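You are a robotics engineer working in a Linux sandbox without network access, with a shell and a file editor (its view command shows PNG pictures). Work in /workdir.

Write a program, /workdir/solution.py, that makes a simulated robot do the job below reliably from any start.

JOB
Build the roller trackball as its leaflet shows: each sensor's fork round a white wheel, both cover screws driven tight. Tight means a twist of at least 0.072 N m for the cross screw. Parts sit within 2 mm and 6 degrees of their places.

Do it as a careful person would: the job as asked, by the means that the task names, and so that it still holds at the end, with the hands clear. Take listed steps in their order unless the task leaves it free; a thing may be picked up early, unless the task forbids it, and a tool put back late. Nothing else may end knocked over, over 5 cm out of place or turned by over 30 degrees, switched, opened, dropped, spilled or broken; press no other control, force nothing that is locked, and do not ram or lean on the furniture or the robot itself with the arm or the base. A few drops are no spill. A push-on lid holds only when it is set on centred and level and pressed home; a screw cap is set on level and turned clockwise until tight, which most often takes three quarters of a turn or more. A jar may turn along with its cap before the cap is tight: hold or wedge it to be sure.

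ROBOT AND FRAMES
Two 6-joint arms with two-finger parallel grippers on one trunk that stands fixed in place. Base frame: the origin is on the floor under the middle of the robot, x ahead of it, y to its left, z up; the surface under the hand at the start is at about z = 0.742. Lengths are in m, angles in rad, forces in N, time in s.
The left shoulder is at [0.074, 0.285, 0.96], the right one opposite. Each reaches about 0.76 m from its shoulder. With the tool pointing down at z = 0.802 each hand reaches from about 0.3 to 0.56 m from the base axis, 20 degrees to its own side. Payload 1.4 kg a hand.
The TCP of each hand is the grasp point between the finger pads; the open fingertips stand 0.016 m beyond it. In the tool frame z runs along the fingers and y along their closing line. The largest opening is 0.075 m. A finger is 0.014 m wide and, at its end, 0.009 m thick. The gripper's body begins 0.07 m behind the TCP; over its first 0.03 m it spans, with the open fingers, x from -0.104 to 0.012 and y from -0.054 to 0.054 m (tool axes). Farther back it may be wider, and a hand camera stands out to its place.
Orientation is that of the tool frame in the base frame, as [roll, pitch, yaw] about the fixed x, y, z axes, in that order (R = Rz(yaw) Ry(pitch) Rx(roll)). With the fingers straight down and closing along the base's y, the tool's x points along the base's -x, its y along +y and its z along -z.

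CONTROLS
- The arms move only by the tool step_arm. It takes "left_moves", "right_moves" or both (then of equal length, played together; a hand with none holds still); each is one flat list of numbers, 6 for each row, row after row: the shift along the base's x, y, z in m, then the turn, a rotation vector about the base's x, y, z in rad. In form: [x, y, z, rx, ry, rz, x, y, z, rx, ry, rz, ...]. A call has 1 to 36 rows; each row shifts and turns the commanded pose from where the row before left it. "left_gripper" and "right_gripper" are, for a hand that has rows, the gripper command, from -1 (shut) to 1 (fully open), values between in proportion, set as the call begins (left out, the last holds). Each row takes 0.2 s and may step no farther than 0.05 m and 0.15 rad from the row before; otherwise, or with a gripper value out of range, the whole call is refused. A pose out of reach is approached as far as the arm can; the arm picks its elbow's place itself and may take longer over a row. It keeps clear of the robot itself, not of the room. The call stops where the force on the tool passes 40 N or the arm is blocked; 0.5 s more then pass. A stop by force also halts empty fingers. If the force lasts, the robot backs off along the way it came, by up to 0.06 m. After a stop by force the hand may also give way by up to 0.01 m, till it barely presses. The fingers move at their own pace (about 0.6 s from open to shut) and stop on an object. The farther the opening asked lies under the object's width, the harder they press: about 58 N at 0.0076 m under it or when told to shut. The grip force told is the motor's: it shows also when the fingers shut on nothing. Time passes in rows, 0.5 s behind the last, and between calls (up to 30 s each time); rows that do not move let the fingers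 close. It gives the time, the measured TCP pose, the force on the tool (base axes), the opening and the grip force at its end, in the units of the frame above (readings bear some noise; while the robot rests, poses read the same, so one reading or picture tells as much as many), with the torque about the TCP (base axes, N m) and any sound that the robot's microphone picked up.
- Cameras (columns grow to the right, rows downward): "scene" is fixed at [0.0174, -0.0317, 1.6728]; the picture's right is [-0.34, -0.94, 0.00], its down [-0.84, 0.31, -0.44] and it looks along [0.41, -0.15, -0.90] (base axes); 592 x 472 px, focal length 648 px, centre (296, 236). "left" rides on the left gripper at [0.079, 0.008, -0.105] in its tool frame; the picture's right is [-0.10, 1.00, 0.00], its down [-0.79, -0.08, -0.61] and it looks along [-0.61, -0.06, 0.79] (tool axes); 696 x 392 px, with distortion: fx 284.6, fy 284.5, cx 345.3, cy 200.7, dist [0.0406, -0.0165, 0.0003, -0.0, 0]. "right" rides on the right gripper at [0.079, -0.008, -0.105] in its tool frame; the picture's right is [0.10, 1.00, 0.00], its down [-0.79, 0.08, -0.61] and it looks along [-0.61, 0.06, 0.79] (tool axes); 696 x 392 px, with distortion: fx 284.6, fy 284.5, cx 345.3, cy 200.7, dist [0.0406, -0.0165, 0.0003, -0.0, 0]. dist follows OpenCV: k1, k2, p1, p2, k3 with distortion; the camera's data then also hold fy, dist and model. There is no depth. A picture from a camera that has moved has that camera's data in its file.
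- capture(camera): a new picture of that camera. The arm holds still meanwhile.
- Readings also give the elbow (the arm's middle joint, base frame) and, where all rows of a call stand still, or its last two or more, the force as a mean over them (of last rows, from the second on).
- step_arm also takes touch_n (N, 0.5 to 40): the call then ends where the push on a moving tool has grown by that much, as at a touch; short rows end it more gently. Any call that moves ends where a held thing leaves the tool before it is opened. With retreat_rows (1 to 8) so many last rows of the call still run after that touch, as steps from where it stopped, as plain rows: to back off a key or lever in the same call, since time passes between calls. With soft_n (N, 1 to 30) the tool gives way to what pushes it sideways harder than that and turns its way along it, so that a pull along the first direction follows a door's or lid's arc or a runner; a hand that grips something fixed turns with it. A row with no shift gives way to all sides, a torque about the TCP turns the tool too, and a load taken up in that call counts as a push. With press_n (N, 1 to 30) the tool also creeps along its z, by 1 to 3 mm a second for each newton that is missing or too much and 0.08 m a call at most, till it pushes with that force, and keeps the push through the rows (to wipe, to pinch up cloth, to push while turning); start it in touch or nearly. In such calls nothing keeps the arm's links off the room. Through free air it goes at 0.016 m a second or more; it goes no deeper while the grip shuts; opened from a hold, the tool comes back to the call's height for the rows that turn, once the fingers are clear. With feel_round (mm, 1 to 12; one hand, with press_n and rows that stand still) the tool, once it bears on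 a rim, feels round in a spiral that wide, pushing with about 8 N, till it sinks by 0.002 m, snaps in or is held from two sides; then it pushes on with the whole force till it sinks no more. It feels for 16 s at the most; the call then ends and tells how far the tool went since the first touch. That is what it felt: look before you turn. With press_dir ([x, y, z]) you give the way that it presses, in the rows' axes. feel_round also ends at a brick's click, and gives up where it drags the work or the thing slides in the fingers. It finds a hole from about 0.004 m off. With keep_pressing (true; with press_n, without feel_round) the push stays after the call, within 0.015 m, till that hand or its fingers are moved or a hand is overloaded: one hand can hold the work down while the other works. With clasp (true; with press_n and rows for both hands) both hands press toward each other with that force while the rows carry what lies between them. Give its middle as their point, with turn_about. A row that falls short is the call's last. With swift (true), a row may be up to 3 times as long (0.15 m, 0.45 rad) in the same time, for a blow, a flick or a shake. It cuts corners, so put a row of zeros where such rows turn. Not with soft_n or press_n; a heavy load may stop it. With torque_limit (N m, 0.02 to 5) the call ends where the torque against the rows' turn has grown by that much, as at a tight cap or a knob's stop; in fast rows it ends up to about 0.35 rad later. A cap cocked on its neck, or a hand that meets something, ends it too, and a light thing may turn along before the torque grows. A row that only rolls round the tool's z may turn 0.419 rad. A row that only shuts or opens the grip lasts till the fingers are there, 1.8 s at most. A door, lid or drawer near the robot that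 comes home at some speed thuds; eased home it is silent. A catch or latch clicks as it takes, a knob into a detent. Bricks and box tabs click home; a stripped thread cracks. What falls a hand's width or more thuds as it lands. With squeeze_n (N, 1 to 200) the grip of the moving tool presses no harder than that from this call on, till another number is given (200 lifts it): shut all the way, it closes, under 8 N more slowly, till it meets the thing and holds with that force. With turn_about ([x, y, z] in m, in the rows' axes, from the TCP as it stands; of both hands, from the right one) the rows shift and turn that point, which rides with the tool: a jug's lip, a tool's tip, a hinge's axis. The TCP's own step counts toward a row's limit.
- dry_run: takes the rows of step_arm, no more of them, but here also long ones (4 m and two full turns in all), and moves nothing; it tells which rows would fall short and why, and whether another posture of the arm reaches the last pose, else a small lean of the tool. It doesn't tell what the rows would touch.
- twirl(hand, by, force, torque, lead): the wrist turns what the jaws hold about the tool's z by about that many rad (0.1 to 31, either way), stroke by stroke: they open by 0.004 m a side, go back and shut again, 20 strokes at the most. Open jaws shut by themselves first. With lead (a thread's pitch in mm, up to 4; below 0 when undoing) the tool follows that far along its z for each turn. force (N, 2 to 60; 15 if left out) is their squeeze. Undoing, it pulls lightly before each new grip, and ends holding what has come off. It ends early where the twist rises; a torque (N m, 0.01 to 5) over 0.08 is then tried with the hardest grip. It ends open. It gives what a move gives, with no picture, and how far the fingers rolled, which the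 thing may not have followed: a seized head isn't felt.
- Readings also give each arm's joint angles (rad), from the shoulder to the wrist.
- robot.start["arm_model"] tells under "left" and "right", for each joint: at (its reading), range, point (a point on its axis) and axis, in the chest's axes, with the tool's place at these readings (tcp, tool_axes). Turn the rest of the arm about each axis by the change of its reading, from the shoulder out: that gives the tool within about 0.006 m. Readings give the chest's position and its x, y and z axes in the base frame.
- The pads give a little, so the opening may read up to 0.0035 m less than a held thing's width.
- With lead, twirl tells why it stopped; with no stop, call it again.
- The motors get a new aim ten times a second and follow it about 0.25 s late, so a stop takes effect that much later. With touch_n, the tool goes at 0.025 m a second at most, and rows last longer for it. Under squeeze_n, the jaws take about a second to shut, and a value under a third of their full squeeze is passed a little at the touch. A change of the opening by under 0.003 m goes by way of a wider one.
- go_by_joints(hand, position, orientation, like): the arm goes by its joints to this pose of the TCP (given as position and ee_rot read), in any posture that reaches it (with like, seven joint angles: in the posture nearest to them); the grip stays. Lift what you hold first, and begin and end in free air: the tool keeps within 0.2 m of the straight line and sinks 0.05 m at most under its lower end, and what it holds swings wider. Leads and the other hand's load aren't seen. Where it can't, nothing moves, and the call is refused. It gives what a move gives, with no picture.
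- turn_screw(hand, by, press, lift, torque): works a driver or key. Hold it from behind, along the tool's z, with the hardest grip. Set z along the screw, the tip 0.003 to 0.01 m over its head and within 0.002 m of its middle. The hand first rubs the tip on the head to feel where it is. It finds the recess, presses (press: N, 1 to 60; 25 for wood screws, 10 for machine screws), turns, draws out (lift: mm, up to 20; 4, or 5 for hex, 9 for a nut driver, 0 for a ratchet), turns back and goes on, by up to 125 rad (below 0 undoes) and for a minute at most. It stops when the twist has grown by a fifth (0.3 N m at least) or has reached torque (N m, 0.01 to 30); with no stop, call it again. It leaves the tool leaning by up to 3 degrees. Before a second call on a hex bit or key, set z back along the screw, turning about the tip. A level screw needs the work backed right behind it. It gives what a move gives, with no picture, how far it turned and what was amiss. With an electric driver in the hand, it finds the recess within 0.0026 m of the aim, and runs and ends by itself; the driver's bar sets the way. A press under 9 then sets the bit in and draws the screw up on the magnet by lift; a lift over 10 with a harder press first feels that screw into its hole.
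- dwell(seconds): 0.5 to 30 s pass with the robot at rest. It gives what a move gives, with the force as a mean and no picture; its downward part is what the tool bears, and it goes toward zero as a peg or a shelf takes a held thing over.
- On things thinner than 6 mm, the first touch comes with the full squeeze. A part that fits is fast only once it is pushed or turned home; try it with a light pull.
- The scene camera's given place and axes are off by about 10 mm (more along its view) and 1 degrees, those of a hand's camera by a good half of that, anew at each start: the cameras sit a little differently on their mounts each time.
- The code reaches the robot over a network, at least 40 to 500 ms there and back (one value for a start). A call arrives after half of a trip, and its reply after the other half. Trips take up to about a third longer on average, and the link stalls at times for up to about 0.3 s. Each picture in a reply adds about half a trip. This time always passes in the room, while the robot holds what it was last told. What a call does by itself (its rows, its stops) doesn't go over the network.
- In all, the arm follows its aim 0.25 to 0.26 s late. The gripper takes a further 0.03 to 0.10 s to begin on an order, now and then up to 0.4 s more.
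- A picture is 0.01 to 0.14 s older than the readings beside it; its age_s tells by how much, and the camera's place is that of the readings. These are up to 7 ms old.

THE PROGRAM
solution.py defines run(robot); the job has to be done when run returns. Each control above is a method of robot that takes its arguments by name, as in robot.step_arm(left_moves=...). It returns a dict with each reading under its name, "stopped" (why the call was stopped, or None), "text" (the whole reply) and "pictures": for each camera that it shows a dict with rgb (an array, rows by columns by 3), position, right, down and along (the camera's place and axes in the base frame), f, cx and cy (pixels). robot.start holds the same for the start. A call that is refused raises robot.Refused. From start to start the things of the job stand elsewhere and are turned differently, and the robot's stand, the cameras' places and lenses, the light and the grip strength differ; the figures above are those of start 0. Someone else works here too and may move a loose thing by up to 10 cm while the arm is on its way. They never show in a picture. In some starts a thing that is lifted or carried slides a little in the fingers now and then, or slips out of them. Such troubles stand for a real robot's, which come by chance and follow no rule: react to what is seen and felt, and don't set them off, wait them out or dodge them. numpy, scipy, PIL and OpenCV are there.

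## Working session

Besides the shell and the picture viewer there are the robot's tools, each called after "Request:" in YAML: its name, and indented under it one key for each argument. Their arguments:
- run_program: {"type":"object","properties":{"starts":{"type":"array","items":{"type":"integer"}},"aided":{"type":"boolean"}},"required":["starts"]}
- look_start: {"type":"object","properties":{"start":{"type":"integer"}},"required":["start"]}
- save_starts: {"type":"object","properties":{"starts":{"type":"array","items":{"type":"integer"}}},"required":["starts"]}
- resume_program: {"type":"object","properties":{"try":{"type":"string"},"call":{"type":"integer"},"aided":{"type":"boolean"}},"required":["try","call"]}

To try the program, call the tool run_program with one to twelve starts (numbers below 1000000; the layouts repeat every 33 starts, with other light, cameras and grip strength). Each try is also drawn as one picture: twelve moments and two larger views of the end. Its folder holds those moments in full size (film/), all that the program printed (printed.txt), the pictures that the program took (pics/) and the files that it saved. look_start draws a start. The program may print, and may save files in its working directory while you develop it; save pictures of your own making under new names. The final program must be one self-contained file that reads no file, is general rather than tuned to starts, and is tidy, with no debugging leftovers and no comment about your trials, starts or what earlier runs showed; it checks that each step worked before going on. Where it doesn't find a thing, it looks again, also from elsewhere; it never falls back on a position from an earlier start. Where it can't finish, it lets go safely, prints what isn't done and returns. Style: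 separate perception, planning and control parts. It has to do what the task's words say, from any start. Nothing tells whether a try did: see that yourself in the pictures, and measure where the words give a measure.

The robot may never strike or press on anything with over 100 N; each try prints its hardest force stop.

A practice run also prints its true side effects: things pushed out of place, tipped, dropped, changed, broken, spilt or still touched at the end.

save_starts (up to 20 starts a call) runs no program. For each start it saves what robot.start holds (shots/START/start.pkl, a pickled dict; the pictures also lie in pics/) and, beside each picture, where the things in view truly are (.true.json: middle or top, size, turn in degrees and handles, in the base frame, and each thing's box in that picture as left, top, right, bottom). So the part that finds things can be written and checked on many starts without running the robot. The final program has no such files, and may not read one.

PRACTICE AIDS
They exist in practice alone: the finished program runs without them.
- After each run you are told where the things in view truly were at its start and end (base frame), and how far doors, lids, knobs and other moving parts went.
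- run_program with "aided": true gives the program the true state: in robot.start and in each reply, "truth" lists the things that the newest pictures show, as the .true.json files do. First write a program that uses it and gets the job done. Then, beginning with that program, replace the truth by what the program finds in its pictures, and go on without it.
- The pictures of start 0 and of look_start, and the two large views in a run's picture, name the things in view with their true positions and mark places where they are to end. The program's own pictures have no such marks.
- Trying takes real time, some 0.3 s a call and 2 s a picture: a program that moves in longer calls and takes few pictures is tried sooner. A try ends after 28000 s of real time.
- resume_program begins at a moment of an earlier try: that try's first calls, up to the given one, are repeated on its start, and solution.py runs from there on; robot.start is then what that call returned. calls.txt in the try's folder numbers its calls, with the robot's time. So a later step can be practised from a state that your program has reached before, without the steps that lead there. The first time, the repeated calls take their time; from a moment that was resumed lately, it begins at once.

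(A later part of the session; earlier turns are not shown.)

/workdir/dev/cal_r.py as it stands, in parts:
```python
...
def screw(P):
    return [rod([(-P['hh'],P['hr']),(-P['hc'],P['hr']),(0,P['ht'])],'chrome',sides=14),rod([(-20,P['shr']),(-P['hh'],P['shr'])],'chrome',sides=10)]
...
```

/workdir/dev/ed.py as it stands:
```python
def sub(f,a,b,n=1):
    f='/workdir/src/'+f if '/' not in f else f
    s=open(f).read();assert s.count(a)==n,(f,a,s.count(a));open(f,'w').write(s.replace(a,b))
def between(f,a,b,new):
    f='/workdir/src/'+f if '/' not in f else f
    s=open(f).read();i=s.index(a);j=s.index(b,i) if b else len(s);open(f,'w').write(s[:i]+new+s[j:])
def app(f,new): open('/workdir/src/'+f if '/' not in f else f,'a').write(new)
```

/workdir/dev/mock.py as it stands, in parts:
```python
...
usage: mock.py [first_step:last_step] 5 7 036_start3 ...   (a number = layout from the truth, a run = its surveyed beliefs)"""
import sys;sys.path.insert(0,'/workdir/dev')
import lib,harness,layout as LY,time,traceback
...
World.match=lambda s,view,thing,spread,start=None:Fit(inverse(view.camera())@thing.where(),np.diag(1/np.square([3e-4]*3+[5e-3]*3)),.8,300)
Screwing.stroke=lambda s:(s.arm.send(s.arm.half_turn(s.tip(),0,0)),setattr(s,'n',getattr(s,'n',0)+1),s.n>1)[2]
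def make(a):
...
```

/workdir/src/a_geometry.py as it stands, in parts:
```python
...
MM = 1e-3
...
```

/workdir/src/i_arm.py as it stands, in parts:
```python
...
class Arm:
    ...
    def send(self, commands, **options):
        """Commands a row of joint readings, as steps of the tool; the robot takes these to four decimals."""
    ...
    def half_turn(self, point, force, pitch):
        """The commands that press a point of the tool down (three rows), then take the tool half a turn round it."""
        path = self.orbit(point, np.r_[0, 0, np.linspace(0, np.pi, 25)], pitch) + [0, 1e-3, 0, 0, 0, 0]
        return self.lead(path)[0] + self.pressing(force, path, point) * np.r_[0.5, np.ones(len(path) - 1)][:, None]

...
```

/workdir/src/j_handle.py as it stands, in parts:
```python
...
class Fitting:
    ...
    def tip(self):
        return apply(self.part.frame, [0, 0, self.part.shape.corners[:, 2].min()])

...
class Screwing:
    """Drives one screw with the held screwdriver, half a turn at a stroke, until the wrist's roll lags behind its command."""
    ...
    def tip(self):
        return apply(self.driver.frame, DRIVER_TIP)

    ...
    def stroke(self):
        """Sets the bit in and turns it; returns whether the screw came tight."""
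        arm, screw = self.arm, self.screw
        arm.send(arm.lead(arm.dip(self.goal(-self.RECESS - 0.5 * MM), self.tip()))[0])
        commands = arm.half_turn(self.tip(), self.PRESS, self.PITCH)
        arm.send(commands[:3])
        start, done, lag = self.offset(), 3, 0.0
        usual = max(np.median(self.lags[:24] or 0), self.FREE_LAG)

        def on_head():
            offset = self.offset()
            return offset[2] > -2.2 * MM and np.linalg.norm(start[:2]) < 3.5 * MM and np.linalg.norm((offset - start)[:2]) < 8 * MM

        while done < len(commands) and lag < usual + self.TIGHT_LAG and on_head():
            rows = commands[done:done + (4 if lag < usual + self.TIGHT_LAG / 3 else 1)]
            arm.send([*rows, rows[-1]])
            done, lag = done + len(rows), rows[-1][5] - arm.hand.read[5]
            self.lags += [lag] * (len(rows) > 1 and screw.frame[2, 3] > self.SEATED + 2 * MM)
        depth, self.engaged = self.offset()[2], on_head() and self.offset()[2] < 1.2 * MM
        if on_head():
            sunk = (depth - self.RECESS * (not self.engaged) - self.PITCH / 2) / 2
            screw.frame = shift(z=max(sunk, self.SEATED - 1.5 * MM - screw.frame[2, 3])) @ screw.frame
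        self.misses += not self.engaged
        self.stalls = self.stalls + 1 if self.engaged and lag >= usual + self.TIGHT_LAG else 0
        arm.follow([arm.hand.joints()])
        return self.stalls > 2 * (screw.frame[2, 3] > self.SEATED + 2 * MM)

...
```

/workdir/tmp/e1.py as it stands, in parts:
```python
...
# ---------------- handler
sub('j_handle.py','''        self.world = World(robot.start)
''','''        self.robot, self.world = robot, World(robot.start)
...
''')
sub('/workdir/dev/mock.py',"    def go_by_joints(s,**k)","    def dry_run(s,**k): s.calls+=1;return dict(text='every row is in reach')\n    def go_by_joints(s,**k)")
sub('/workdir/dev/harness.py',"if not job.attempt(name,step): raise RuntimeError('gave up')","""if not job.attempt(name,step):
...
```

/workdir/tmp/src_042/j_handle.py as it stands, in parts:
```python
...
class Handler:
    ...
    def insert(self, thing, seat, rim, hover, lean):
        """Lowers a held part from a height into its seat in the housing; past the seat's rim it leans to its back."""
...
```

Request:
run_program:
  starts: [100,110,115,118,123,128,105,120,121,124,108,116]
  aided: true

```text
start 100: the program ran to its end; ended at 965 s after 530 calls; force stops 0; side effects: none; picture: runs/043_start100/film.png
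truly, at the start (base frame, m): trackball housing middle [0.244, -0.144, 0.762], turned -12.0 degrees; encoder roller middle [0.41, 0.021, 0.76], turned -88.0 degrees; encoder roller middle [0.411, -0.03, 0.76], turned -88.0 degrees; brass idler roller middle [0.407, -0.081, 0.76], turned -88.0 degrees; optical fork sensor middle [0.296, -0.361, 0.756], turned 156.0 degrees; optical fork sensor middle [0.345, -0.303, 0.756], turned -42.0 degrees; red ball middle [0.445, -0.148, 0.775], turned 92.0 degrees; trackball cover middle [0.203, -0.291, 0.757], turned 180.0 degrees; cross screw middle [0.38, -0.128, 0.758], turned 92.0 degrees; cross screw middle [0.381, -0.17, 0.758], turned 92.0 degrees; yellow parts tray middle [0.156, -0.426, 0.75], turned 79.0 degrees; yellow plug middle [0.293, 0.131, 0.748], turned -90.0 degrees; blue plug middle [0.248, 0.131, 0.748], turned -90.0 degrees; wiring chart middle [0.619, 0.325, 0.875], turned -90.0 degrees; roller rest middle [0.418, -0.071, 0.751], turned -88.0 degrees; trackball leaflet middle [0.613, -0.222, 0.875], turned -96.0 degrees
truly, at the end (base frame, m): trackball housing middle [0.281, -0.12, 0.762], turned -131.0 degrees; encoder roller middle [0.295, -0.141, 0.76], turned 137.0 degrees; encoder roller middle [0.293, -0.099, 0.76], turned 49.0 degrees; brass idler roller middle [0.257, -0.122, 0.76], turned -176.0 degrees; optical fork sensor middle [0.286, -0.074, 0.762], turned -39.0 degrees; optical fork sensor middle [0.291, -0.166, 0.762], turned -132.0 degrees; red ball middle [0.445, -0.148, 0.775], turned 92.0 degrees; trackball cover middle [0.203, -0.291, 0.757], turned 180.0 degrees; cross screw middle [0.38, -0.128, 0.758], turned 92.0 degrees; cross screw middle [0.381, -0.17, 0.758], turned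 92.0 degrees; yellow parts tray middle [0.156, -0.426, 0.75], turned 79.0 degrees; yellow plug middle [0.293, 0.131, 0.748], turned -90.0 degrees; roller rest middle [0.418, -0.071, 0.751], turned -88.0 degrees; blue screwdriver middle [0.244, -0.008, 0.757], turned -19.0 degrees; trackball leaflet middle [0.613, -0.222, 0.875], turned -96.0 degrees; wiring chart middle [0.619, 0.325, 0.875], turned -90.0 degrees
#254 fit the sensors: the encoder roller 2 is not in its seat
#293 fit the sensors: the encoder roller 2 is not in its seat
#327 fit the sensors: the encoder roller 2 is not in its seat
#367 fit the sensors: the idler roller is not in its seat
#372 fit the sensors: the idler roller is not where it was expected
#404 fit the sensors: cannot find the idler roller
FAILED in 4 fit the sensors RuntimeError('gave up') call 530

start 110: the program ran to its end; ended at 266 s after 124 calls; force stops 0; side effects: none; picture: runs/043_start110/film.png
truly, at the start (base frame, m): trackball housing middle [0.525, -0.326, 0.762], turned 118.0 degrees; encoder roller middle [0.537, 0.023, 0.76], turned -96.0 degrees; encoder roller middle [0.531, -0.028, 0.76], turned -96.0 degrees; brass idler roller middle [0.52, -0.078, 0.76], turned -96.0 degrees; optical fork sensor middle [0.341, -0.016, 0.756], turned -149.0 degrees; optical fork sensor middle [0.318, -0.071, 0.756], turned -42.0 degrees; red ball middle [0.542, -0.137, 0.779], turned -101.0 degrees; trackball cover middle [0.393, -0.175, 0.757], turned -90.0 degrees; cross screw middle [0.487, -0.121, 0.758], turned 84.0 degrees; cross screw middle [0.482, -0.163, 0.758], turned 84.0 degrees; blue screwdriver middle [0.389, 0.121, 0.757], turned -5.0 degrees; white trackball middle [0.318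, -0.316, 0.76], turned 106.0 degrees; yellow parts tray middle [0.318, -0.316, 0.75], turned 106.0 degrees; green plug middle [0.308, 0.231, 0.748], turned -90.0 degrees; red plug middle [0.353, 0.231, 0.748], turned -90.0 degrees; blue plug middle [0.398, 0.231, 0.748], turned -90.0 degrees
truly, at the end (base frame, m): trackball housing middle [0.525, -0.326, 0.762], turned 118.0 degrees; encoder roller middle [0.537, 0.023, 0.76], turned -96.0 degrees; encoder roller middle [0.542, -0.344, 0.76], turned -61.0 degrees; brass idler roller middle [0.52, -0.078, 0.76], turned -96.0 degrees; optical fork sensor middle [0.377, 0.019, 0.756], turned -155.0 degrees; optical fork sensor middle [0.318, -0.071, 0.756], turned -42.0 degrees; red ball middle [0.542, -0.137, 0.779], turned -101.0 degrees; trackball cover middle [0.393, -0.175, 0.757], turned -90.0 degrees; cross screw middle [0.487, -0.121, 0.758], turned 84.0 degrees; cross screw middle [0.482, -0.163, 0.758], turned 84.0 degrees; white trackball middle [0.318, -0.316, 0.76], turned 106.0 degrees; yellow parts tray middle [0.318, -0.316, 0.75], turned 106.0 degrees; blue plug middle [0.398, 0.231, 0.748], turned -90.0 degrees; yellow plug middle [0.443, 0.231, 0.748], turned -90.0 degrees; blue screwdriver middle [0.389, 0.121, 0.757], turned -5.0 degrees; roller rest middle [0.533, -0.07, 0.751], turned -96.0 degrees
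#47 find the parts: cannot find the sensor 2
#119 fit the encoder rollers: there is no room or reach to move the encoder roller 1
#120 fit the encoder rollers: there is no room or reach to move the encoder roller 1
#120 fit the encoder rollers: there is no room or reach to move the encoder roller 1
#124 fit the encoder rollers: there is no room or reach to move the encoder roller 1
#124 fit the encoder rollers: there is no room or reach to move the encoder roller 1
FAILED in 2 fit the encoder rollers RuntimeError('gave up') call 124

start 115: the program ran to its end; ended at 559 s after 245 calls; force stops 0; side effects: none; picture: runs/043_start115/film.png
truly, at the start (base frame, m): trackball housing middle [0.253, -0.009, 0.762], turned 2.0 degrees; encoder roller middle [0.461, 0.095, 0.76], turned -88.0 degrees; encoder roller middle [0.463, 0.044, 0.76], turned -88.0 degrees; brass idler roller middle [0.459, -0.007, 0.76], turned -88.0 degrees; optical fork sensor middle [0.412, 0.154, 0.756], turned 46.0 degrees; optical fork sensor middle [0.188, -0.134, 0.756], turned -34.0 degrees; red ball middle [0.497, -0.074, 0.775], turned 92.0 degrees; trackball cover middle [0.32, -0.19, 0.757], turned -87.0 degrees; cross screw middle [0.432, -0.054, 0.758], turned 92.0 degrees; cross screw middle [0.434, -0.096, 0.758], turned 92.0 degrees; blue screwdriver middle [0.283, 0.11, 0.757], turned 16.0 degrees; blue plug middle [0.298, 0.231, 0.748], turned -90.0 degrees; red plug middle [0.253, 0.231, 0.748], turned -90.0 degrees; yellow plug middle [0.343, 0.231, 0.748], turned -90.0 degrees; white trackball middle [0.35, -0.297, 0.76], turned 101.0 degrees; green plug middle [0.208, 0.231, 0.748], turned -90.0 degrees
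truly, at the end (base frame, m): trackball housing middle [0.33, -0.046, 0.762], turned -13.0 degrees; encoder roller middle [0.341, -0.024, 0.76], turned -105.0 degrees; encoder roller middle [0.306, -0.047, 0.76], turned 167.0 degrees; brass idler roller middle [0.343, -0.066, 0.76], turned -58.0 degrees; optical fork sensor middle [0.366, -0.015, 0.762], turned -13.0 degrees; optical fork sensor middle [0.188, -0.134, 0.756], turned -34.0 degrees; red ball middle [0.497, -0.074, 0.775], turned 92.0 degrees; trackball cover middle [0.32, -0.19, 0.757], turned -87.0 degrees; cross screw middle [0.432, -0.054, 0.758], turned 92.0 degrees; cross screw middle [0.434, -0.096, 0.758], turned 92.0 degrees; white trackball middle [0.35, -0.297, 0.76], turned 101.0 degrees; yellow parts tray middle [0.35, -0.297, 0.75], turned 101.0 degrees; red plug middle [0.253, 0.231, 0.748], turned -90.0 degrees; blue plug middle [0.298, 0.231, 0.748], turned -90.0 degrees; green plug middle [0.208, 0.231, 0.748], turned -90.0 degrees; yellow plug middle [0.343, 0.231, 0.748], turned -90.0 degrees
#56 find the parts: cannot find the sensor 2
#241 fit the sensors: there is no room or reach to move the sensor 2
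#241 fit the sensors: there is no room or reach to move the sensor 2
#241 fit the sensors: there is no room or reach to move the sensor 2
#245 fit the sensors: there is no room or reach to move the sensor 2
#245 fit the sensors: there is no room or reach to move the sensor 2
FAILED in 4 fit the sensors RuntimeError('gave up') call 245

start 118: the program ran to its end; ended at 1088 s after 573 calls; force stops 0; side effects: none; picture: runs/043_start118/film.png
truly, at the start (base frame, m): trackball housing middle [0.313, -0.024, 0.762], turned -1.0 degrees; encoder roller middle [0.508, 0.106, 0.76], turned -91.0 degrees; encoder roller middle [0.507, 0.055, 0.76], turned -91.0 degrees; brass idler roller middle [0.5, 0.005, 0.76], turned -91.0 degrees; optical fork sensor middle [0.594, -0.12, 0.756], turned 7.0 degrees; optical fork sensor middle [0.607, -0.238, 0.756], turned 89.0 degrees; red ball middle [0.534, -0.065, 0.775], turned 89.0 degrees; trackball cover middle [0.453, -0.231, 0.757], turned -135.0 degrees; cross screw middle [0.471, -0.041, 0.758], turned 89.0 degrees; cross screw middle [0.47, -0.083, 0.758], turned 89.0 degrees; blue screwdriver middle [0.336, 0.129, 0.757], turned -21.0 degrees; red plug middle [0.303, 0.231, 0.748], turned -90.0 degrees; blue plug middle [0.348, 0.231, 0.748], turned -90.0 degrees; green plug middle [0.258, 0.231, 0.748], turned -90.0 degrees; white trackball middle [0.292, -0.293, 0.76], turned 70.0 degrees; yellow plug middle [0.393, 0.231, 0.748], turned -90.0 degrees
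truly, at the end (base frame, m): trackball housing middle [0.356, -0.117, 0.762], turned 29.0 degrees; encoder roller middle [0.349, -0.094, 0.76], turned 119.0 degrees; encoder roller middle [0.338, -0.134, 0.76], turned -149.0 degrees; brass idler roller middle [0.379, -0.124, 0.76], turned 164.0 degrees; optical fork sensor middle [0.586, -0.098, 0.75], turned 3.0 degrees; optical fork sensor middle [0.336, -0.159, 0.762], turned 119.0 degrees; red ball middle [0.534, -0.064, 0.775], turned 89.0 degrees; trackball cover middle [0.453, -0.231, 0.757], turned -135.0 degrees; cross screw middle [0.471, -0.041, 0.758], turned 89.0 degrees; cross screw middle [0.47, -0.083, 0.758], turned 89.0 degrees; white trackball middle [0.292, -0.293, 0.76], turned 70.0 degrees; yellow parts tray middle [0.292, -0.293, 0.75], turned 70.0 degrees; red plug middle [0.303, 0.231, 0.748], turned -90.0 degrees; blue plug middle [0.348, 0.231, 0.748], turned -90.0 degrees; yellow plug middle [0.393, 0.231, 0.748], turned -90.0 degrees; blue screwdriver middle [0.336, 0.129, 0.757], turned -21.0 degrees
#207 fit the sensors: the sensor 2 is not where it was expected
#244 fit the sensors: the sensor 2 is not where it was expected
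#296 fit the sensors: the sensor 2 is not where it was expected
#335 fit the sensors: the sensor 2 is not where it was expected
#389 fit the sensors: the sensor 2 is not where it was expected
#423 fit the sensors: cannot find the sensor 2
FAILED in 4 fit the sensors RuntimeError('gave up') call 573

start 123: the program ran to its end; ended at 961 s after 467 calls; force stops 0; side effects: none; picture: runs/043_start123/film.png
truly, at the start (base frame, m): trackball housing middle [0.226, -0.097, 0.762], turned 22.0 degrees; encoder roller middle [0.43, 0.077, 0.76], turned -90.0 degrees; encoder roller middle [0.43, 0.026, 0.76], turned -90.0 degrees; brass idler roller middle [0.425, -0.026, 0.76], turned -90.0 degrees; optical fork sensor middle [0.214, -0.256, 0.756], turned -109.0 degrees; optical fork sensor middle [0.429, -0.166, 0.756], turned -171.0 degrees; red ball middle [0.461, -0.094, 0.775], turned 90.0 degrees; trackball cover middle [0.365, -0.302, 0.757], turned 138.0 degrees; cross screw middle [0.397, -0.072, 0.758], turned 90.0 degrees; cross screw middle [0.397, -0.114, 0.758], turned 90.0 degrees; blue screwdriver middle [0.245, 0.035, 0.757], turned -12.0 degrees; white trackball middle [0.182, -0.373, 0.76], turned 70.0 degrees; yellow parts tray middle [0.182, -0.373, 0.75], turned 70.0 degrees; blue plug middle [0.248, 0.181, 0.748], turned -90.0 degrees; yellow plug middle [0.293, 0.181, 0.748], turned -90.0 degrees; roller rest middle [0.437, -0.016, 0.751], turned -90.0 degrees
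truly, at the end (base frame, m): trackball housing middle [0.315, -0.139, 0.762], turned 37.0 degrees; encoder roller middle [0.299, -0.158, 0.76], turned -142.0 degrees; encoder roller middle [0.305, -0.116, 0.76], turned -53.0 degrees; brass idler roller middle [0.339, -0.142, 0.76], turned 172.0 degrees; optical fork sensor middle [0.313, -0.092, 0.762], turned 38.0 degrees; optical fork sensor middle [0.432, -0.188, 0.75], turned -172.0 degrees; red ball middle [0.461, -0.093, 0.775], turned 91.0 degrees; trackball cover middle [0.365, -0.302, 0.757], turned 138.0 degrees; cross screw middle [0.397, -0.072, 0.758], turned 90.0 degrees; cross screw middle [0.397, -0.114, 0.758], turned 90.0 degrees; white trackball middle [0.182, -0.373, 0.76], turned 70.0 degrees; yellow parts tray middle [0.182, -0.373, 0.75], turned 70.0 degrees; blue plug middle [0.248, 0.181, 0.748], turned -90.0 degrees; yellow plug middle [0.293, 0.181, 0.748], turned -90.0 degrees; wiring chart middle [0.619, 0.375, 0.875], turned -90.0 degrees; trackball leaflet middle [0.622, -0.145, 0.875], turned -92.0 degrees
#166 fit the sensors: stopped in row 1 (right hand): the held thing left the tool; the commanded pose is now the measured one
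#213 fit the sensors: the sensor 1 is not where it was expected
#253 fit the sensors: cannot find the sensor 1
#331 fit the sensors: the sensor 1 is not where it was expected
#383 fit the sensors: cannot find the sensor 1
#424 fit the sensors: cannot find the sensor 1
FAILED in 4 fit the sensors RuntimeError('gave up') call 467

start 128: the program ran to its end; ended at 1318 s after 644 calls; force stops 0; side effects: tb driver is still touched; picture: runs/043_start128/film.png
truly, at the start (base frame, m): trackball housing middle [0.341, -0.011, 0.762], turned 82.0 degrees; encoder roller middle [0.527, 0.167, 0.76], turned -90.0 degrees; encoder roller middle [0.527, 0.116, 0.76], turned -90.0 degrees; brass idler roller middle [0.521, 0.065, 0.76], turned -90.0 degrees; optical fork sensor middle [0.524, -0.204, 0.756], turned 140.0 degrees; optical fork sensor middle [0.498, -0.327, 0.756], turned -174.0 degrees; red ball middle [0.556, -0.004, 0.775], turned 90.0 degrees; trackball cover middle [0.391, -0.159, 0.757], turned 174.0 degrees; cross screw middle [0.492, 0.019, 0.758], turned 90.0 degrees; cross screw middle [0.492, -0.023, 0.758], turned 90.0 degrees; blue screwdriver middle [0.359, 0.086, 0.757], turned 1.0 degrees; white trackball middle [0.287, -0.242, 0.76], turned 90.0 degrees; red plug middle [0.303, 0.231, 0.748], turned -90.0 degrees; yellow parts tray middle [0.287, -0.242, 0.75], turned 90.0 degrees; green plug middle [0.258, 0.231, 0.748], turned -90.0 degrees; blue plug middle [0.348, 0.231, 0.748], turned -90.0 degrees
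truly, at the end (base frame, m): trackball housing middle [0.33, -0.018, 0.762], turned 7.0 degrees; encoder roller middle [0.333, 0.007, 0.76], turned -83.0 degrees; red ball middle [0.33, -0.018, 0.779], turned 37.0 degrees; trackball cover middle [0.329, -0.018, 0.779], turned -173.0 degrees; cross screw middle [0.284, 0.017, 0.785], turned 123.0 degrees; cross screw middle [0.375, -0.054, 0.785], turned -8.0 degrees; blue screwdriver middle [0.282, 0.012, 0.894], turned 177.0 degrees; red plug middle [0.303, 0.231, 0.748], turned -90.0 degrees; green plug middle [0.258, 0.231, 0.748], turned -90.0 degrees; blue plug middle [0.348, 0.231, 0.748], turned -90.0 degrees; yellow plug middle [0.393, 0.231, 0.748], turned -90.0 degrees; white trackball middle [0.287, -0.242, 0.76], turned 90.0 degrees; yellow parts tray middle [0.287, -0.242, 0.75], turned 90.0 degrees; roller rest middle [0.533, 0.076, 0.751], turned -90.0 degrees; trackball leaflet middle [0.712, -0.057, 0.875], turned -89.0 degrees
#273 put the cover on: the cover is not where it was expected
#453 drive the screws tight: the right hand does not see the screwdriver where it is offered
FAILED in 8 drive the screws tight TypeError("can't multiply sequence by non-int of type 'numpy.bool'") call 644

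start 105: the program ran to its end; ended at 1202 s after 669 calls; force stops 0; side effects: tb driver is still touched; picture: runs/043_start105/film.png
truly, at the start (base frame, m): trackball housing middle [0.336, -0.006, 0.762], turned -96.0 degrees; encoder roller middle [0.522, 0.118, 0.76], turned -97.0 degrees; encoder roller middle [0.516, 0.067, 0.76], turned -97.0 degrees; brass idler roller middle [0.505, 0.017, 0.76], turned -96.0 degrees; optical fork sensor middle [0.597, -0.134, 0.756], turned 19.0 degrees; optical fork sensor middle [0.479, -0.245, 0.756], turned 92.0 degrees; red ball middle [0.533, -0.055, 0.775], turned 84.0 degrees; trackball cover middle [0.321, -0.186, 0.757], turned -177.0 degrees; cross screw middle [0.472, -0.026, 0.758], turned 84.0 degrees; cross screw middle [0.467, -0.067, 0.758], turned 84.0 degrees; blue screwdriver middle [0.331, 0.139, 0.757], turned 16.0 degrees; white trackball middle [0.33, -0.322, 0.76], turned 107.0 degrees; yellow parts tray middle [0.33, -0.322, 0.75], turned 107.0 degrees; red plug middle [0.303, 0.231, 0.748], turned -90.0 degrees; blue plug middle [0.348, 0.231, 0.748], turned -90.0 degrees; yellow plug middle [0.393, 0.231, 0.748], turned -90.0 degrees
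truly, at the end (base frame, m): trackball housing middle [0.343, -0.034, 0.762], turned -7.0 degrees; red ball middle [0.343, -0.034, 0.779], turned 2.0 degrees; trackball cover middle [0.344, -0.035, 0.779], turned 173.0 degrees; cross screw middle [0.379, -0.08, 0.785], turned 105.0 degrees; cross screw middle [0.307, 0.011, 0.785], turned 98.0 degrees; blue screwdriver middle [0.376, -0.081, 0.897], turned 169.0 degrees; roller rest middle [0.518, 0.026, 0.751], turned -96.0 degrees; white trackball middle [0.33, -0.322, 0.76], turned 107.0 degrees; blue plug middle [0.348, 0.231, 0.748], turned -90.0 degrees; yellow parts tray middle [0.33, -0.322, 0.75], turned 107.0 degrees; yellow plug middle [0.393, 0.231, 0.748], turned -90.0 degrees; trackball leaflet middle [0.746, -0.012, 0.875], turned -89.0 degrees
#31 find the parts: cannot find the screwdriver and the ball and the sensor 1 and the sensor 2
#296 fit the sensors: the sensor 1 does not go into its seat
#311 fit the sensors: the sensor 1 is not where it was expected
FAILED in 8 drive the screws tight TypeError("can't multiply sequence by non-int of type 'numpy.bool'") call 669

start 120: the program ran to its end; ended at 972 s after 421 calls; force stops 0; side effects: tb driver is still touched; picture: runs/043_start120/film.png
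truly, at the start (base frame, m): trackball housing middle [0.304, -0.028, 0.762], turned 156.0 degrees; encoder roller middle [0.461, 0.099, 0.76], turned -87.0 degrees; encoder roller middle [0.464, 0.048, 0.76], turned -87.0 degrees; brass idler roller middle [0.46, -0.003, 0.76], turned -87.0 degrees; optical fork sensor middle [0.542, 0.194, 0.756], turned -127.0 degrees; optical fork sensor middle [0.533, -0.15, 0.756], turned 170.0 degrees; red ball middle [0.5, -0.069, 0.775], turned 93.0 degrees; trackball cover middle [0.317, -0.182, 0.757], turned -89.0 degrees; cross screw middle [0.435, -0.051, 0.758], turned 93.0 degrees; cross screw middle [0.437, -0.093, 0.758], turned 93.0 degrees; blue screwdriver middle [0.296, 0.106, 0.757], turned -7.0 degrees; blue plug middle [0.298, 0.231, 0.748], turned -90.0 degrees; yellow plug middle [0.343, 0.231, 0.748], turned -90.0 degrees; red plug middle [0.253, 0.231, 0.748], turned -90.0 degrees; green plug middle [0.208, 0.231, 0.748], turned -90.0 degrees; roller rest middle [0.472, 0.007, 0.751], turned -87.0 degrees
truly, at the end (base frame, m): trackball housing middle [0.303, -0.037, 0.762], turned -143.0 degrees; red ball middle [0.303, -0.037, 0.78], turned 145.0 degrees; trackball cover middle [0.303, -0.037, 0.779], turned -143.0 degrees; cross screw middle [0.245, -0.028, 0.785], turned 121.0 degrees; cross screw middle [0.36, -0.045, 0.785], turned 96.0 degrees; blue screwdriver middle [0.242, -0.03, 0.894], turned -150.0 degrees; red plug middle [0.253, 0.231, 0.748], turned -90.0 degrees; green plug middle [0.208, 0.231, 0.748], turned -90.0 degrees; roller rest middle [0.472, 0.008, 0.751], turned -87.0 degrees; blue plug middle [0.298, 0.231, 0.748], turned -90.0 degrees; yellow plug middle [0.343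, 0.231, 0.748], turned -90.0 degrees; white trackball middle [0.374, -0.34, 0.76], turned 118.0 degrees; yellow parts tray middle [0.374, -0.34, 0.75], turned 118.0 degrees; trackball leaflet middle [0.683, -0.026, 0.875], turned -95.0 degrees
FAILED in 8 drive the screws tight TypeError("can't multiply sequence by non-int of type 'numpy.bool'") call 421

start 121: the program ran to its end; ended at 865 s after 440 calls; force stops 0; side effects: tb driver is still touched; picture: runs/043_start121/film.png
truly, at the start (base frame, m): trackball housing middle [0.276, -0.02, 0.762], turned 0.0 degrees; encoder roller middle [0.439, 0.147, 0.76], turned -92.0 degrees; encoder roller middle [0.437, 0.096, 0.76], turned -92.0 degrees; brass idler roller middle [0.429, 0.045, 0.76], turned -92.0 degrees; optical fork sensor middle [0.33, -0.192, 0.756], turned 47.0 degrees; optical fork sensor middle [0.458, -0.236, 0.756], turned -59.0 degrees; red ball middle [0.463, -0.025, 0.775], turned 88.0 degrees; trackball cover middle [0.215, -0.179, 0.757], turned 179.0 degrees; cross screw middle [0.4, 0.0, 0.758], turned 88.0 degrees; cross screw middle [0.398, -0.042, 0.758], turned 88.0 degrees; blue screwdriver middle [0.241, 0.11, 0.757], turned -11.0 degrees; yellow plug middle [0.293, 0.231, 0.748], turned -90.0 degrees; blue plug middle [0.248, 0.231, 0.748], turned -90.0 degrees; roller rest middle [0.442, 0.054, 0.751], turned -92.0 degrees; yellow parts tray middle [0.169, -0.332, 0.75], turned 105.0 degrees; trackball leaflet middle [0.628, -0.1, 0.875], turned -93.0 degrees
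truly, at the end (base frame, m): trackball housing middle [0.373, -0.114, 0.762], turned -14.0 degrees; red ball middle [0.373, -0.114, 0.78], turned 88.0 degrees; trackball cover middle [0.373, -0.114, 0.779], turned 166.0 degrees; cross screw middle [0.403, -0.163, 0.785], turned 60.0 degrees; cross screw middle [0.343, -0.064, 0.785], turned 62.0 degrees; blue screwdriver middle [0.4, -0.161, 0.895], turned -167.0 degrees; trackball leaflet middle [0.628, -0.1, 0.875], turned -93.0 degrees; roller rest middle [0.442, 0.055, 0.751], turned -92.0 degrees; blue plug middle [0.248, 0.231, 0.748], turned -90.0 degrees; yellow plug middle [0.293, 0.231, 0.748], turned -90.0 degrees; red plug middle [0.203, 0.231, 0.748], turned -90.0 degrees; green plug middle [0.158, 0.231, 0.748], turned -90.0 degrees; yellow parts tray middle [0.169, -0.332, 0.75], turned 105.0 degrees; wiring chart middle [0.619, 0.425, 0.875], turned -90.0 degrees
#53 place the housing: stopped in row 10 (right hand): the held thing left the tool; the commanded pose is now the measured one
FAILED in 8 drive the screws tight TypeError("can't multiply sequence by non-int of type 'numpy.bool'") call 440

start 124: the program ran to its end; ended at 1194 s after 709 calls; force stops 0; side effects: none; picture: runs/043_start124/film.png
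truly, at the start (base frame, m): trackball housing middle [0.336, -0.076, 0.762], turned -66.0 degrees; encoder roller middle [0.563, 0.069, 0.76], turned -92.0 degrees; encoder roller middle [0.561, 0.018, 0.76], turned -92.0 degrees; brass idler roller middle [0.553, -0.033, 0.76], turned -92.0 degrees; optical fork sensor middle [0.441, -0.075, 0.756], turned 128.0 degrees; optical fork sensor middle [0.549, -0.33, 0.756], turned -16.0 degrees; red ball middle [0.586, -0.102, 0.775], turned -99.0 degrees; trackball cover middle [0.413, -0.232, 0.757], turned -93.0 degrees; cross screw middle [0.523, -0.078, 0.758], turned 88.0 degrees; cross screw middle [0.521, -0.12, 0.758], turned 88.0 degrees; blue screwdriver middle [0.383, 0.042, 0.757], turned 1.0 degrees; green plug middle [0.308, 0.181, 0.748], turned -90.0 degrees; red plug middle [0.353, 0.181, 0.748], turned -90.0 degrees; blue plug middle [0.398, 0.181, 0.748], turned -90.0 degrees; yellow plug middle [0.443, 0.181, 0.748], turned -90.0 degrees; white trackball middle [0.486, -0.383, 0.76], turned 98.0 degrees
truly, at the end (base frame, m): trackball housing middle [0.336, -0.076, 0.762], turned -66.0 degrees; encoder roller middle [0.36, -0.072, 0.76], turned -157.0 degrees; encoder roller middle [0.325, -0.058, 0.761], turned -15.0 degrees; brass idler roller middle [0.328, -0.098, 0.76], turned -111.0 degrees; optical fork sensor middle [0.296, -0.052, 0.762], turned 24.0 degrees; optical fork sensor middle [0.382, -0.085, 0.762], turned -66.0 degrees; red ball middle [0.586, -0.102, 0.775], turned -99.0 degrees; trackball cover middle [0.413, -0.232, 0.757], turned -93.0 degrees; cross screw middle [0.523, -0.078, 0.758], turned 88.0 degrees; cross screw middle [0.521, -0.12, 0.758], turned 88.0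 degrees; white trackball middle [0.486, -0.383, 0.76], turned 98.0 degrees; yellow parts tray middle [0.486, -0.383, 0.75], turned 98.0 degrees; green plug middle [0.308, 0.181, 0.748], turned -90.0 degrees; red plug middle [0.353, 0.181, 0.748], turned -90.0 degrees; blue plug middle [0.398, 0.181, 0.748], turned -90.0 degrees; yellow plug middle [0.443, 0.181, 0.748], turned -90.0 degrees
#236 fit the sensors: the sensor 1 does not go into its seat
#324 fit the sensors: the sensor 1 does not go into its seat
#430 fit the sensors: the sensor 1 does not go into its seat
#443 fit the sensors: the sensor 1 is not where it was expected
#552 fit the sensors: the encoder roller 2 is not where it was expected
#583 fit the sensors: cannot find the encoder roller 2
FAILED in 4 fit the sensors RuntimeError('gave up') call 709

start 108: the program ran to its end; ended at 704 s after 338 calls; force stops 0; side effects: none; picture: runs/043_start108/film.png
truly, at the start (base frame, m): trackball housing middle [0.364, -0.132, 0.762], turned -180.0 degrees; encoder roller middle [0.523, -0.022, 0.76], turned -91.0 degrees; encoder roller middle [0.522, -0.073, 0.76], turned -91.0 degrees; brass idler roller middle [0.515, -0.124, 0.76], turned -91.0 degrees; optical fork sensor middle [0.471, -0.323, 0.756], turned 10.0 degrees; optical fork sensor middle [0.561, -0.308, 0.756], turned 146.0 degrees; red ball middle [0.55, -0.193, 0.775], turned 89.0 degrees; trackball cover middle [0.343, -0.284, 0.757], turned -75.0 degrees; cross screw middle [0.486, -0.17, 0.758], turned 89.0 degrees; cross screw middle [0.485, -0.212, 0.758], turned 89.0 degrees; blue screwdriver middle [0.338, 0.006, 0.757], turned 16.0 degrees; green plug middle [0.258, 0.131, 0.748], turned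 -90.0 degrees; red plug middle [0.303, 0.131, 0.748], turned -90.0 degrees; blue plug middle [0.348, 0.131, 0.748], turned -90.0 degrees; yellow plug middle [0.393, 0.131, 0.748], turned -90.0 degrees; white trackball middle [0.467, -0.385, 0.76], turned 64.0 degrees
truly, at the end (base frame, m): trackball housing middle [0.339, -0.106, 0.762], turned 136.0 degrees; red ball middle [0.339, -0.106, 0.78], turned 123.0 degrees; trackball cover middle [0.339, -0.106, 0.779], turned -44.0 degrees; cross screw middle [0.338, -0.048, 0.785], turned 46.0 degrees; cross screw middle [0.34, -0.164, 0.785], turned 105.0 degrees; white trackball middle [0.467, -0.385, 0.76], turned 64.0 degrees; yellow parts tray middle [0.467, -0.385, 0.75], turned 64.0 degrees; green plug middle [0.258, 0.131, 0.748], turned -90.0 degrees; red plug middle [0.303, 0.131, 0.748], turned -90.0 degrees; blue plug middle [0.348, 0.131, 0.748], turned -90.0 degrees; yellow plug middle [0.393, 0.131, 0.748], turned -90.0 degrees; blue screwdriver middle [0.338, 0.006, 0.757], turned 16.0 degrees; roller rest middle [0.527, -0.115, 0.751], turned -91.0 degrees
#333 drive the screws tight: there is no room or reach to move the screwdriver
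#333 drive the screws tight: there is no room or reach to move the screwdriver
#333 drive the screws tight: there is no room or reach to move the screwdriver
#338 drive the screws tight: there is no room or reach to move the screwdriver
#338 drive the screws tight: there is no room or reach to move the screwdriver
#338 drive the screws tight: there is no room or reach to move the screwdriver
FAILED in 8 drive the screws tight RuntimeError('gave up') call 338

start 116: the program ran to its end; ended at 878 s after 426 calls; force stops 0; side effects: tb driver is still touched; picture: runs/043_start116/film.png
truly, at the start (base frame, m): trackball housing middle [0.363, -0.061, 0.762], turned -83.0 degrees; encoder roller middle [0.564, 0.039, 0.76], turned -89.0 degrees; encoder roller middle [0.564, -0.012, 0.76], turned -89.0 degrees; brass idler roller middle [0.559, -0.063, 0.76], turned -89.0 degrees; optical fork sensor middle [0.477, -0.109, 0.756], turned -115.0 degrees; optical fork sensor middle [0.436, -0.391, 0.756], turned -172.0 degrees; red ball middle [0.595, -0.131, 0.775], turned 91.0 degrees; trackball cover middle [0.378, -0.224, 0.757], turned -67.0 degrees; cross screw middle [0.531, -0.11, 0.758], turned 91.0 degrees; cross screw middle [0.532, -0.152, 0.758], turned 91.0 degrees; white trackball middle [0.352, -0.343, 0.76], turned 87.0 degrees; green plug middle [0.308, 0.181, 0.748], turned -90.0 degrees; yellow parts tray middle [0.352, -0.343, 0.75], turned 87.0 degrees; red plug middle [0.353, 0.181, 0.748], turned -90.0 degrees; blue screwdriver middle [0.388, 0.039, 0.757], turned 0.0 degrees; blue plug middle [0.398, 0.181, 0.748], turned -90.0 degrees
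truly, at the end (base frame, m): trackball housing middle [0.346, -0.078, 0.762], turned -38.0 degrees; red ball middle [0.346, -0.078, 0.779], turned 156.0 degrees; trackball cover middle [0.346, -0.078, 0.779], turned -37.0 degrees; cross screw middle [0.353, -0.136, 0.785], turned -173.0 degrees; cross screw middle [0.338, -0.021, 0.785], turned -173.0 degrees; blue screwdriver middle [0.35, -0.136, 0.894], turned -176.0 degrees; white trackball middle [0.352, -0.343, 0.76], turned 87.0 degrees; yellow parts tray middle [0.352, -0.343, 0.75], turned 87.0 degrees; roller rest middle [0.571, -0.055, 0.751], turned -89.0 degrees; green plug middle [0.308, 0.181, 0.748], turned -90.0 degrees; trackball leaflet middle [0.779, -0.191, 0.875], turned -97.0 degrees
FAILED in 8 drive the screws tight TypeError("can't multiply sequence by non-int of type 'numpy.bool'") call 426
```

```bash
cd /workdir
python - <<'E'
import sys;sys.path.insert(0,'/workdir/dev')
from ed import *
sub('j_handle.py','''            self.lags += [lag] * (len(rows) > 1 and screw.frame[2, 3] > self.SEATED + 2 * MM)
''','''            if len(rows) > 1 and screw.frame[2, 3] > self.SEATED + 2 * MM:
                self.lags.append(lag)
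''')
sub('/workdir/dev/mock.py',"Screwing.stroke=lambda s:(s.arm.send(s.arm.half_turn(s.tip(),0,0)),setattr(s,'n',getattr(s,'n',0)+1),s.n>1)[2]","_st=Screwing.stroke\nScrewing.stroke=lambda s:(_st(s),setattr(s,'n',getattr(s,'n',0)+1),s.n>1)[2]")
E
grep -c DRY runs/043_*/trace.txt | tr '\n' ' '; grep -h DRY runs/043_*/trace.txt | sed 's/#[0-9]*//' | sort | uniq -c | sort -rn | head; grep -E "seats|!!|release" runs/043_start100/trace.txt | cut -c1-170 | head -30
```

```text
runs/043_start100/trace.txt:0 runs/043_start105/trace.txt:2 runs/043_start108/trace.txt:0 runs/043_start110/trace.txt:0 runs/043_start115/trace.txt:0 runs/043_start116/trace.txt:0 runs/043_start118/trace.txt:2 runs/043_start120/trace.txt:0 runs/043_start121/trace.txt:0 runs/043_start123/trace.txt:0 runs/043_start124/trace.txt:2 runs/043_start128/trace.txt:0       2    DRY right hand would fall short: (row 15: the arm would meet the other arm; short by 0.016 m and 0.0 ra
      1    DRY right hand would fall short: (row 9: the arm would meet the other arm; short by 0.036 m and 0.157 r
      1    DRY right hand would fall short: (row 15: the arm would meet the other arm; short by 0.019 m and 0.0 ra
      1    DRY right hand would fall short: (row 15: the arm would meet the other arm; short by 0.015 m and 0.0 ra
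      1    DRY left hand would fall short: (row 15: the arm would meet the other arm; short by 0.012 m and 0.0 ra
  release encoder roller 1 at [-0.7 25.0 17.4 -0.0 -0.9 -0.3]
  seats encoder roller 1: 0.55 n122 | 0.56 n126 | 0.63 n158 | 0.63 n157
  release encoder roller 2 at [-24.6 0.4 18.1 0.0 0.3 -90.4]
  seats encoder roller 2: 0.71 n152 | 0.71 n151 | 0.54 n120 | 0.54 n119
  release idler roller at [17.4 -17.1 17.8 0.3 0.2 44.5]
  seats idler roller: 0.52 n105 | 0.53 n109 | 0.60 n145 | 0.61 n145
  release sensor 1 at [27.1 40.5 6.9 -0.7 -0.3 0.3]
  seats sensor 1: 0.80 n122 | 0.79 n122 | 0.76 n105 | 0.77 n106
  release sensor 2 at [-41.5 -27.2 6.6 -0.6 -0.3 90.1]
  seats sensor 2: 0.74 n121 | 0.77 n113 | 0.59 n65 | 0.67 n73
  seats sensor 1 sensor 2 encoder roller 1 encoder roller 2 idler roller: 0.45 n180 | 0.50 n517 | 0.65 n130 | 0.65 n148 | 0.64 n136 | 0.68 n138 | 0.55 n124 | 0.60 n146 | 
!! #254 fit the sensors: the encoder roller 2 is not in its seat
   in fit_sensors > check_seats
  release encoder roller 2 at [-24.3 0.1 17.8 0.0 -0.3 -90.0]
  seats encoder roller 2: 0.56 n118 | 0.57 n121 | 0.64 n129 | 0.60 n118
  seats sensor 1 sensor 2 encoder roller 1 encoder roller 2 idler roller: 0.48 n189 | 0.52 n574 | 0.68 n138 | 0.64 n144 | 0.60 n131 | 0.65 n142 | 0.60 n148 | 0.68 n170 | 
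!! #293 fit the sensors: the encoder roller 2 is not in its seat
   in fit_sensors > check_seats
  release encoder roller 2 at [-23.4 -0.0 18.1 0.4 -0.2 -90.6]
  seats encoder roller 2: 0.57 n123 | 0.57 n121 | 0.61 n121 | 0.64 n128
  seats sensor 1 sensor 2 encoder roller 1 encoder roller 2 idler roller: 0.49 n196 | 0.52 n564 | 0.63 n128 | 0.67 n152 | 0.65 n130 | 0.70 n123 | 0.57 n128 | 0.60 n142 | 
!! #327 fit the sensors: the encoder roller 2 is not in its seat
   in fit_sensors > check_seats
  release encoder roller 2 at [-23.3 -0.1 18.1 0.1 0.5 -89.6]
  seats encoder roller 2: 0.56 n121 | 0.57 n125 | 0.54 n104 | 0.62 n93
  seats sensor 1 sensor 2 encoder roller 1 encoder roller 2 idler roller: 0.70 n135 | 0.67 n147 | 0.62 n124 | 0.64 n112 | 0.60 n134 | 0.64 n154 | 0.51 n74 | 0.54 n91 | 0.
!! #367 fit the sensors: the idler roller is not in its seat
   in fit_sensors > check_seats
!! #372 fit the sensors: the idler roller is not where it was expected
!! #404 fit the sensors: cannot find the idler roller
```

```bash
cd /workdir; grep -E "seats sensor 1 sensor 2" runs/043_*/trace.txt | sed 's/sensor 1 sensor 2.*roller://; s/runs.043_start//; s/.trace.txt//' | cut -c1-200; cat tmp/pics.py; cat dev/showfit.py
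```

```text
100:  seats  0.45 n180 | 0.50 n517 | 0.65 n130 | 0.65 n148 | 0.64 n136 | 0.68 n138 | 0.55 n124 | 0.60 n146 | 0.46 n67 | 0.55 n111
100:  seats  0.48 n189 | 0.52 n574 | 0.68 n138 | 0.64 n144 | 0.60 n131 | 0.65 n142 | 0.60 n148 | 0.68 n170 | 0.47 n68 | 0.53 n106
100:  seats  0.49 n196 | 0.52 n564 | 0.63 n128 | 0.67 n152 | 0.65 n130 | 0.70 n123 | 0.57 n128 | 0.60 n142 | 0.53 n79 | 0.58 n107
100:  seats  0.70 n135 | 0.67 n147 | 0.62 n124 | 0.64 n112 | 0.60 n134 | 0.64 n154 | 0.51 n74 | 0.54 n91 | 0.38 n91 | 0.58 n144
105:  seats  0.62 n67 | 0.56 n58 | 0.93 n156 | 0.91 n149 | 0.59 n139 | 0.71 n171 | 0.60 n123 | 0.61 n118 | 0.67 n156 | 0.68 n171
108:  seats  0.62 n91 | 0.68 n102 | 0.59 n50 | 0.65 n54 | 0.62 n131 | 0.74 n158 | 0.62 n156 | 0.63 n159 | 0.62 n159 | 0.61 n154
116:  seats  0.50 n78 | 0.66 n101 | 0.85 n137 | 0.90 n144 | 0.71 n192 | 0.75 n200 | 0.67 n145 | 0.68 n146 | 0.78 n176 | 0.80 n182
120:  seats  0.83 n122 | 0.84 n120 | 0.68 n86 | 0.63 n84 | 0.63 n160 | 0.63 n164 | 0.59 n136 | 0.60 n137 | 0.75 n172 | 0.74 n169
121:  seats  0.68 n77 | 0.43 n44 | 0.77 n125 | 0.73 n121 | 0.49 n119 | 0.56 n147 | 0.54 n115 | 0.63 n148 | 0.62 n147 | 0.65 n167
124:  seats  0.78 n223 | 0.66 n716 | 0.75 n159 | 0.77 n126 | 0.69 n152 | 0.69 n148 | 0.68 n106 | 0.72 n117 | 0.09 n21 | 0.25 n54
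128:  seats  0.60 n80 | 0.64 n83 | 0.94 n142 | 0.94 n139 | 0.74 n184 | 0.80 n200 | 0.70 n187 | 0.73 n195 | 0.69 n163 | 0.68 n162
import sys,pickle,cv2,numpy as np
run=sys.argv[1];cs=[int(c) for c in sys.argv[2].split(',')];sc=float(sys.argv[3]) if len(sys.argv)>3 else 1
roi=[int(v) for v in sys.argv[4].split(',')] if len(sys.argv)>4 else None
S,L=pickle.load(open(f'/workdir/runs/{run}/log.pkl','rb'));ims=[]
for c,n,k,r in L:
    if c in cs and n=='capture':
        for p in r['pictures'].values():
            im=cv2.imread(f'/workdir/runs/{run}/'+p['rgb']) if isinstance(p['rgb'],str) else cv2.imdecode(p['rgb'],1)[...,::-1]
            if roi: im=im[roi[1]:roi[3],roi[0]:roi[2]]
            im=cv2.resize((255*(im/255.)**.75).astype(np.uint8),None,fx=sc,fy=sc,interpolation=cv2.INTER_CUBIC);cv2.putText(im,f'#{c}',(2,14),0,.5,(0,255,255),1);ims.append(im)
h=max(i.shape[0] for i in ims);w=max(i.shape[1] for i in ims);cols=max(1,min(len(ims),1500//w));rows=-(-len(ims)//cols);M=np.zeros((rows*h,cols*w,3),np.uint8)
for k,i in enumerate(ims): M[k//cols*h:k//cols*h+i.shape[0],k%cols*w:k%cols*w+i.shape[1]]=i
cv2.imwrite('/workdir/tmp/v.png',M)
"""usage: showfit.py run name call,call,... [scale]: draws fits of a run"""
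import sys;sys.path.insert(0,'/workdir/dev')
from lib import *
import harness
def loadrun(run):
    g=globals();F=harness.load(g,open(f'/workdir/runs/{run}/fits.pkl','rb'));S,L=pickle.load(open(f'/workdir/runs/{run}/log.pkl','rb'))
    P={c:r['pictures'] for c,n,k,r in L if n=='capture'}
    def pic(f):
        d=dict(P[f['call']][f['hand']]);d['rgb']=cv2.imread(f'/workdir/runs/{run}/'+d['rgb'])[...,::-1] if isinstance(d['rgb'],str) else cv2.imdecode(d['rgb'],1);return Picture(d,f['gain'])
    def bodies(f): return [(jaws(round(x[1]*2)/2) if isinstance(x,tuple) else x,y) for x,y in f['bodies']]
    return F,pic,bodies,L
def show(run,sel,scale=5,out='/workdir/tmp/v.png',pad=14,cols=4,plain=False):
    F,pic,bodies,L=loadrun(run);ims=[]
    for name,c in sel:
        for f in F:
            if f['call']==c and f['name'].startswith(name):
                p=pic(f);px=p.project(apply(f['frame'],f['shape'].corners));roi=[*np.maximum(px.min(0)-pad,0).astype(int),*(px.max(0)+pad).astype(int)]
                s=min(scale,420/max(roi[2]-roi[0],roi[3]-roi[1]))
                for n in ((0,1) if plain else (1,)):
                    im=draw(p,[(f['shape'],f['frame'],f['up'])]+bodies(f),s,roi,show=n) if n else cv2.resize((255*np.clip(p.rgb[roi[1]:roi[3],roi[0]:roi[2],::-1],0,1)**.7).astype(np.uint8),None,fx=s,fy=s,interpolation=cv2.INTER_CUBIC)
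                    cv2.putText(im,f'#{c}',(2,14),0,.5,(0,255,255),1);ims.append(im)
                break
    h=max(i.shape[0] for i in ims);w=max(i.shape[1] for i in ims);cols=min(cols,len(ims));rows=-(-len(ims)//cols);M=np.zeros((rows*h,cols*w,3),np.uint8)
    for k,i in enumerate(ims): M[k//cols*h:k//cols*h+i.shape[0],k%cols*w:k%cols*w+i.shape[1]]=i
    cv2.imwrite(out,M)
if __name__=='__main__':
    show(sys.argv[1],[(sys.argv[2],int(c)) for c in sys.argv[3].split(',')],plain=len(sys.argv)>4)
```

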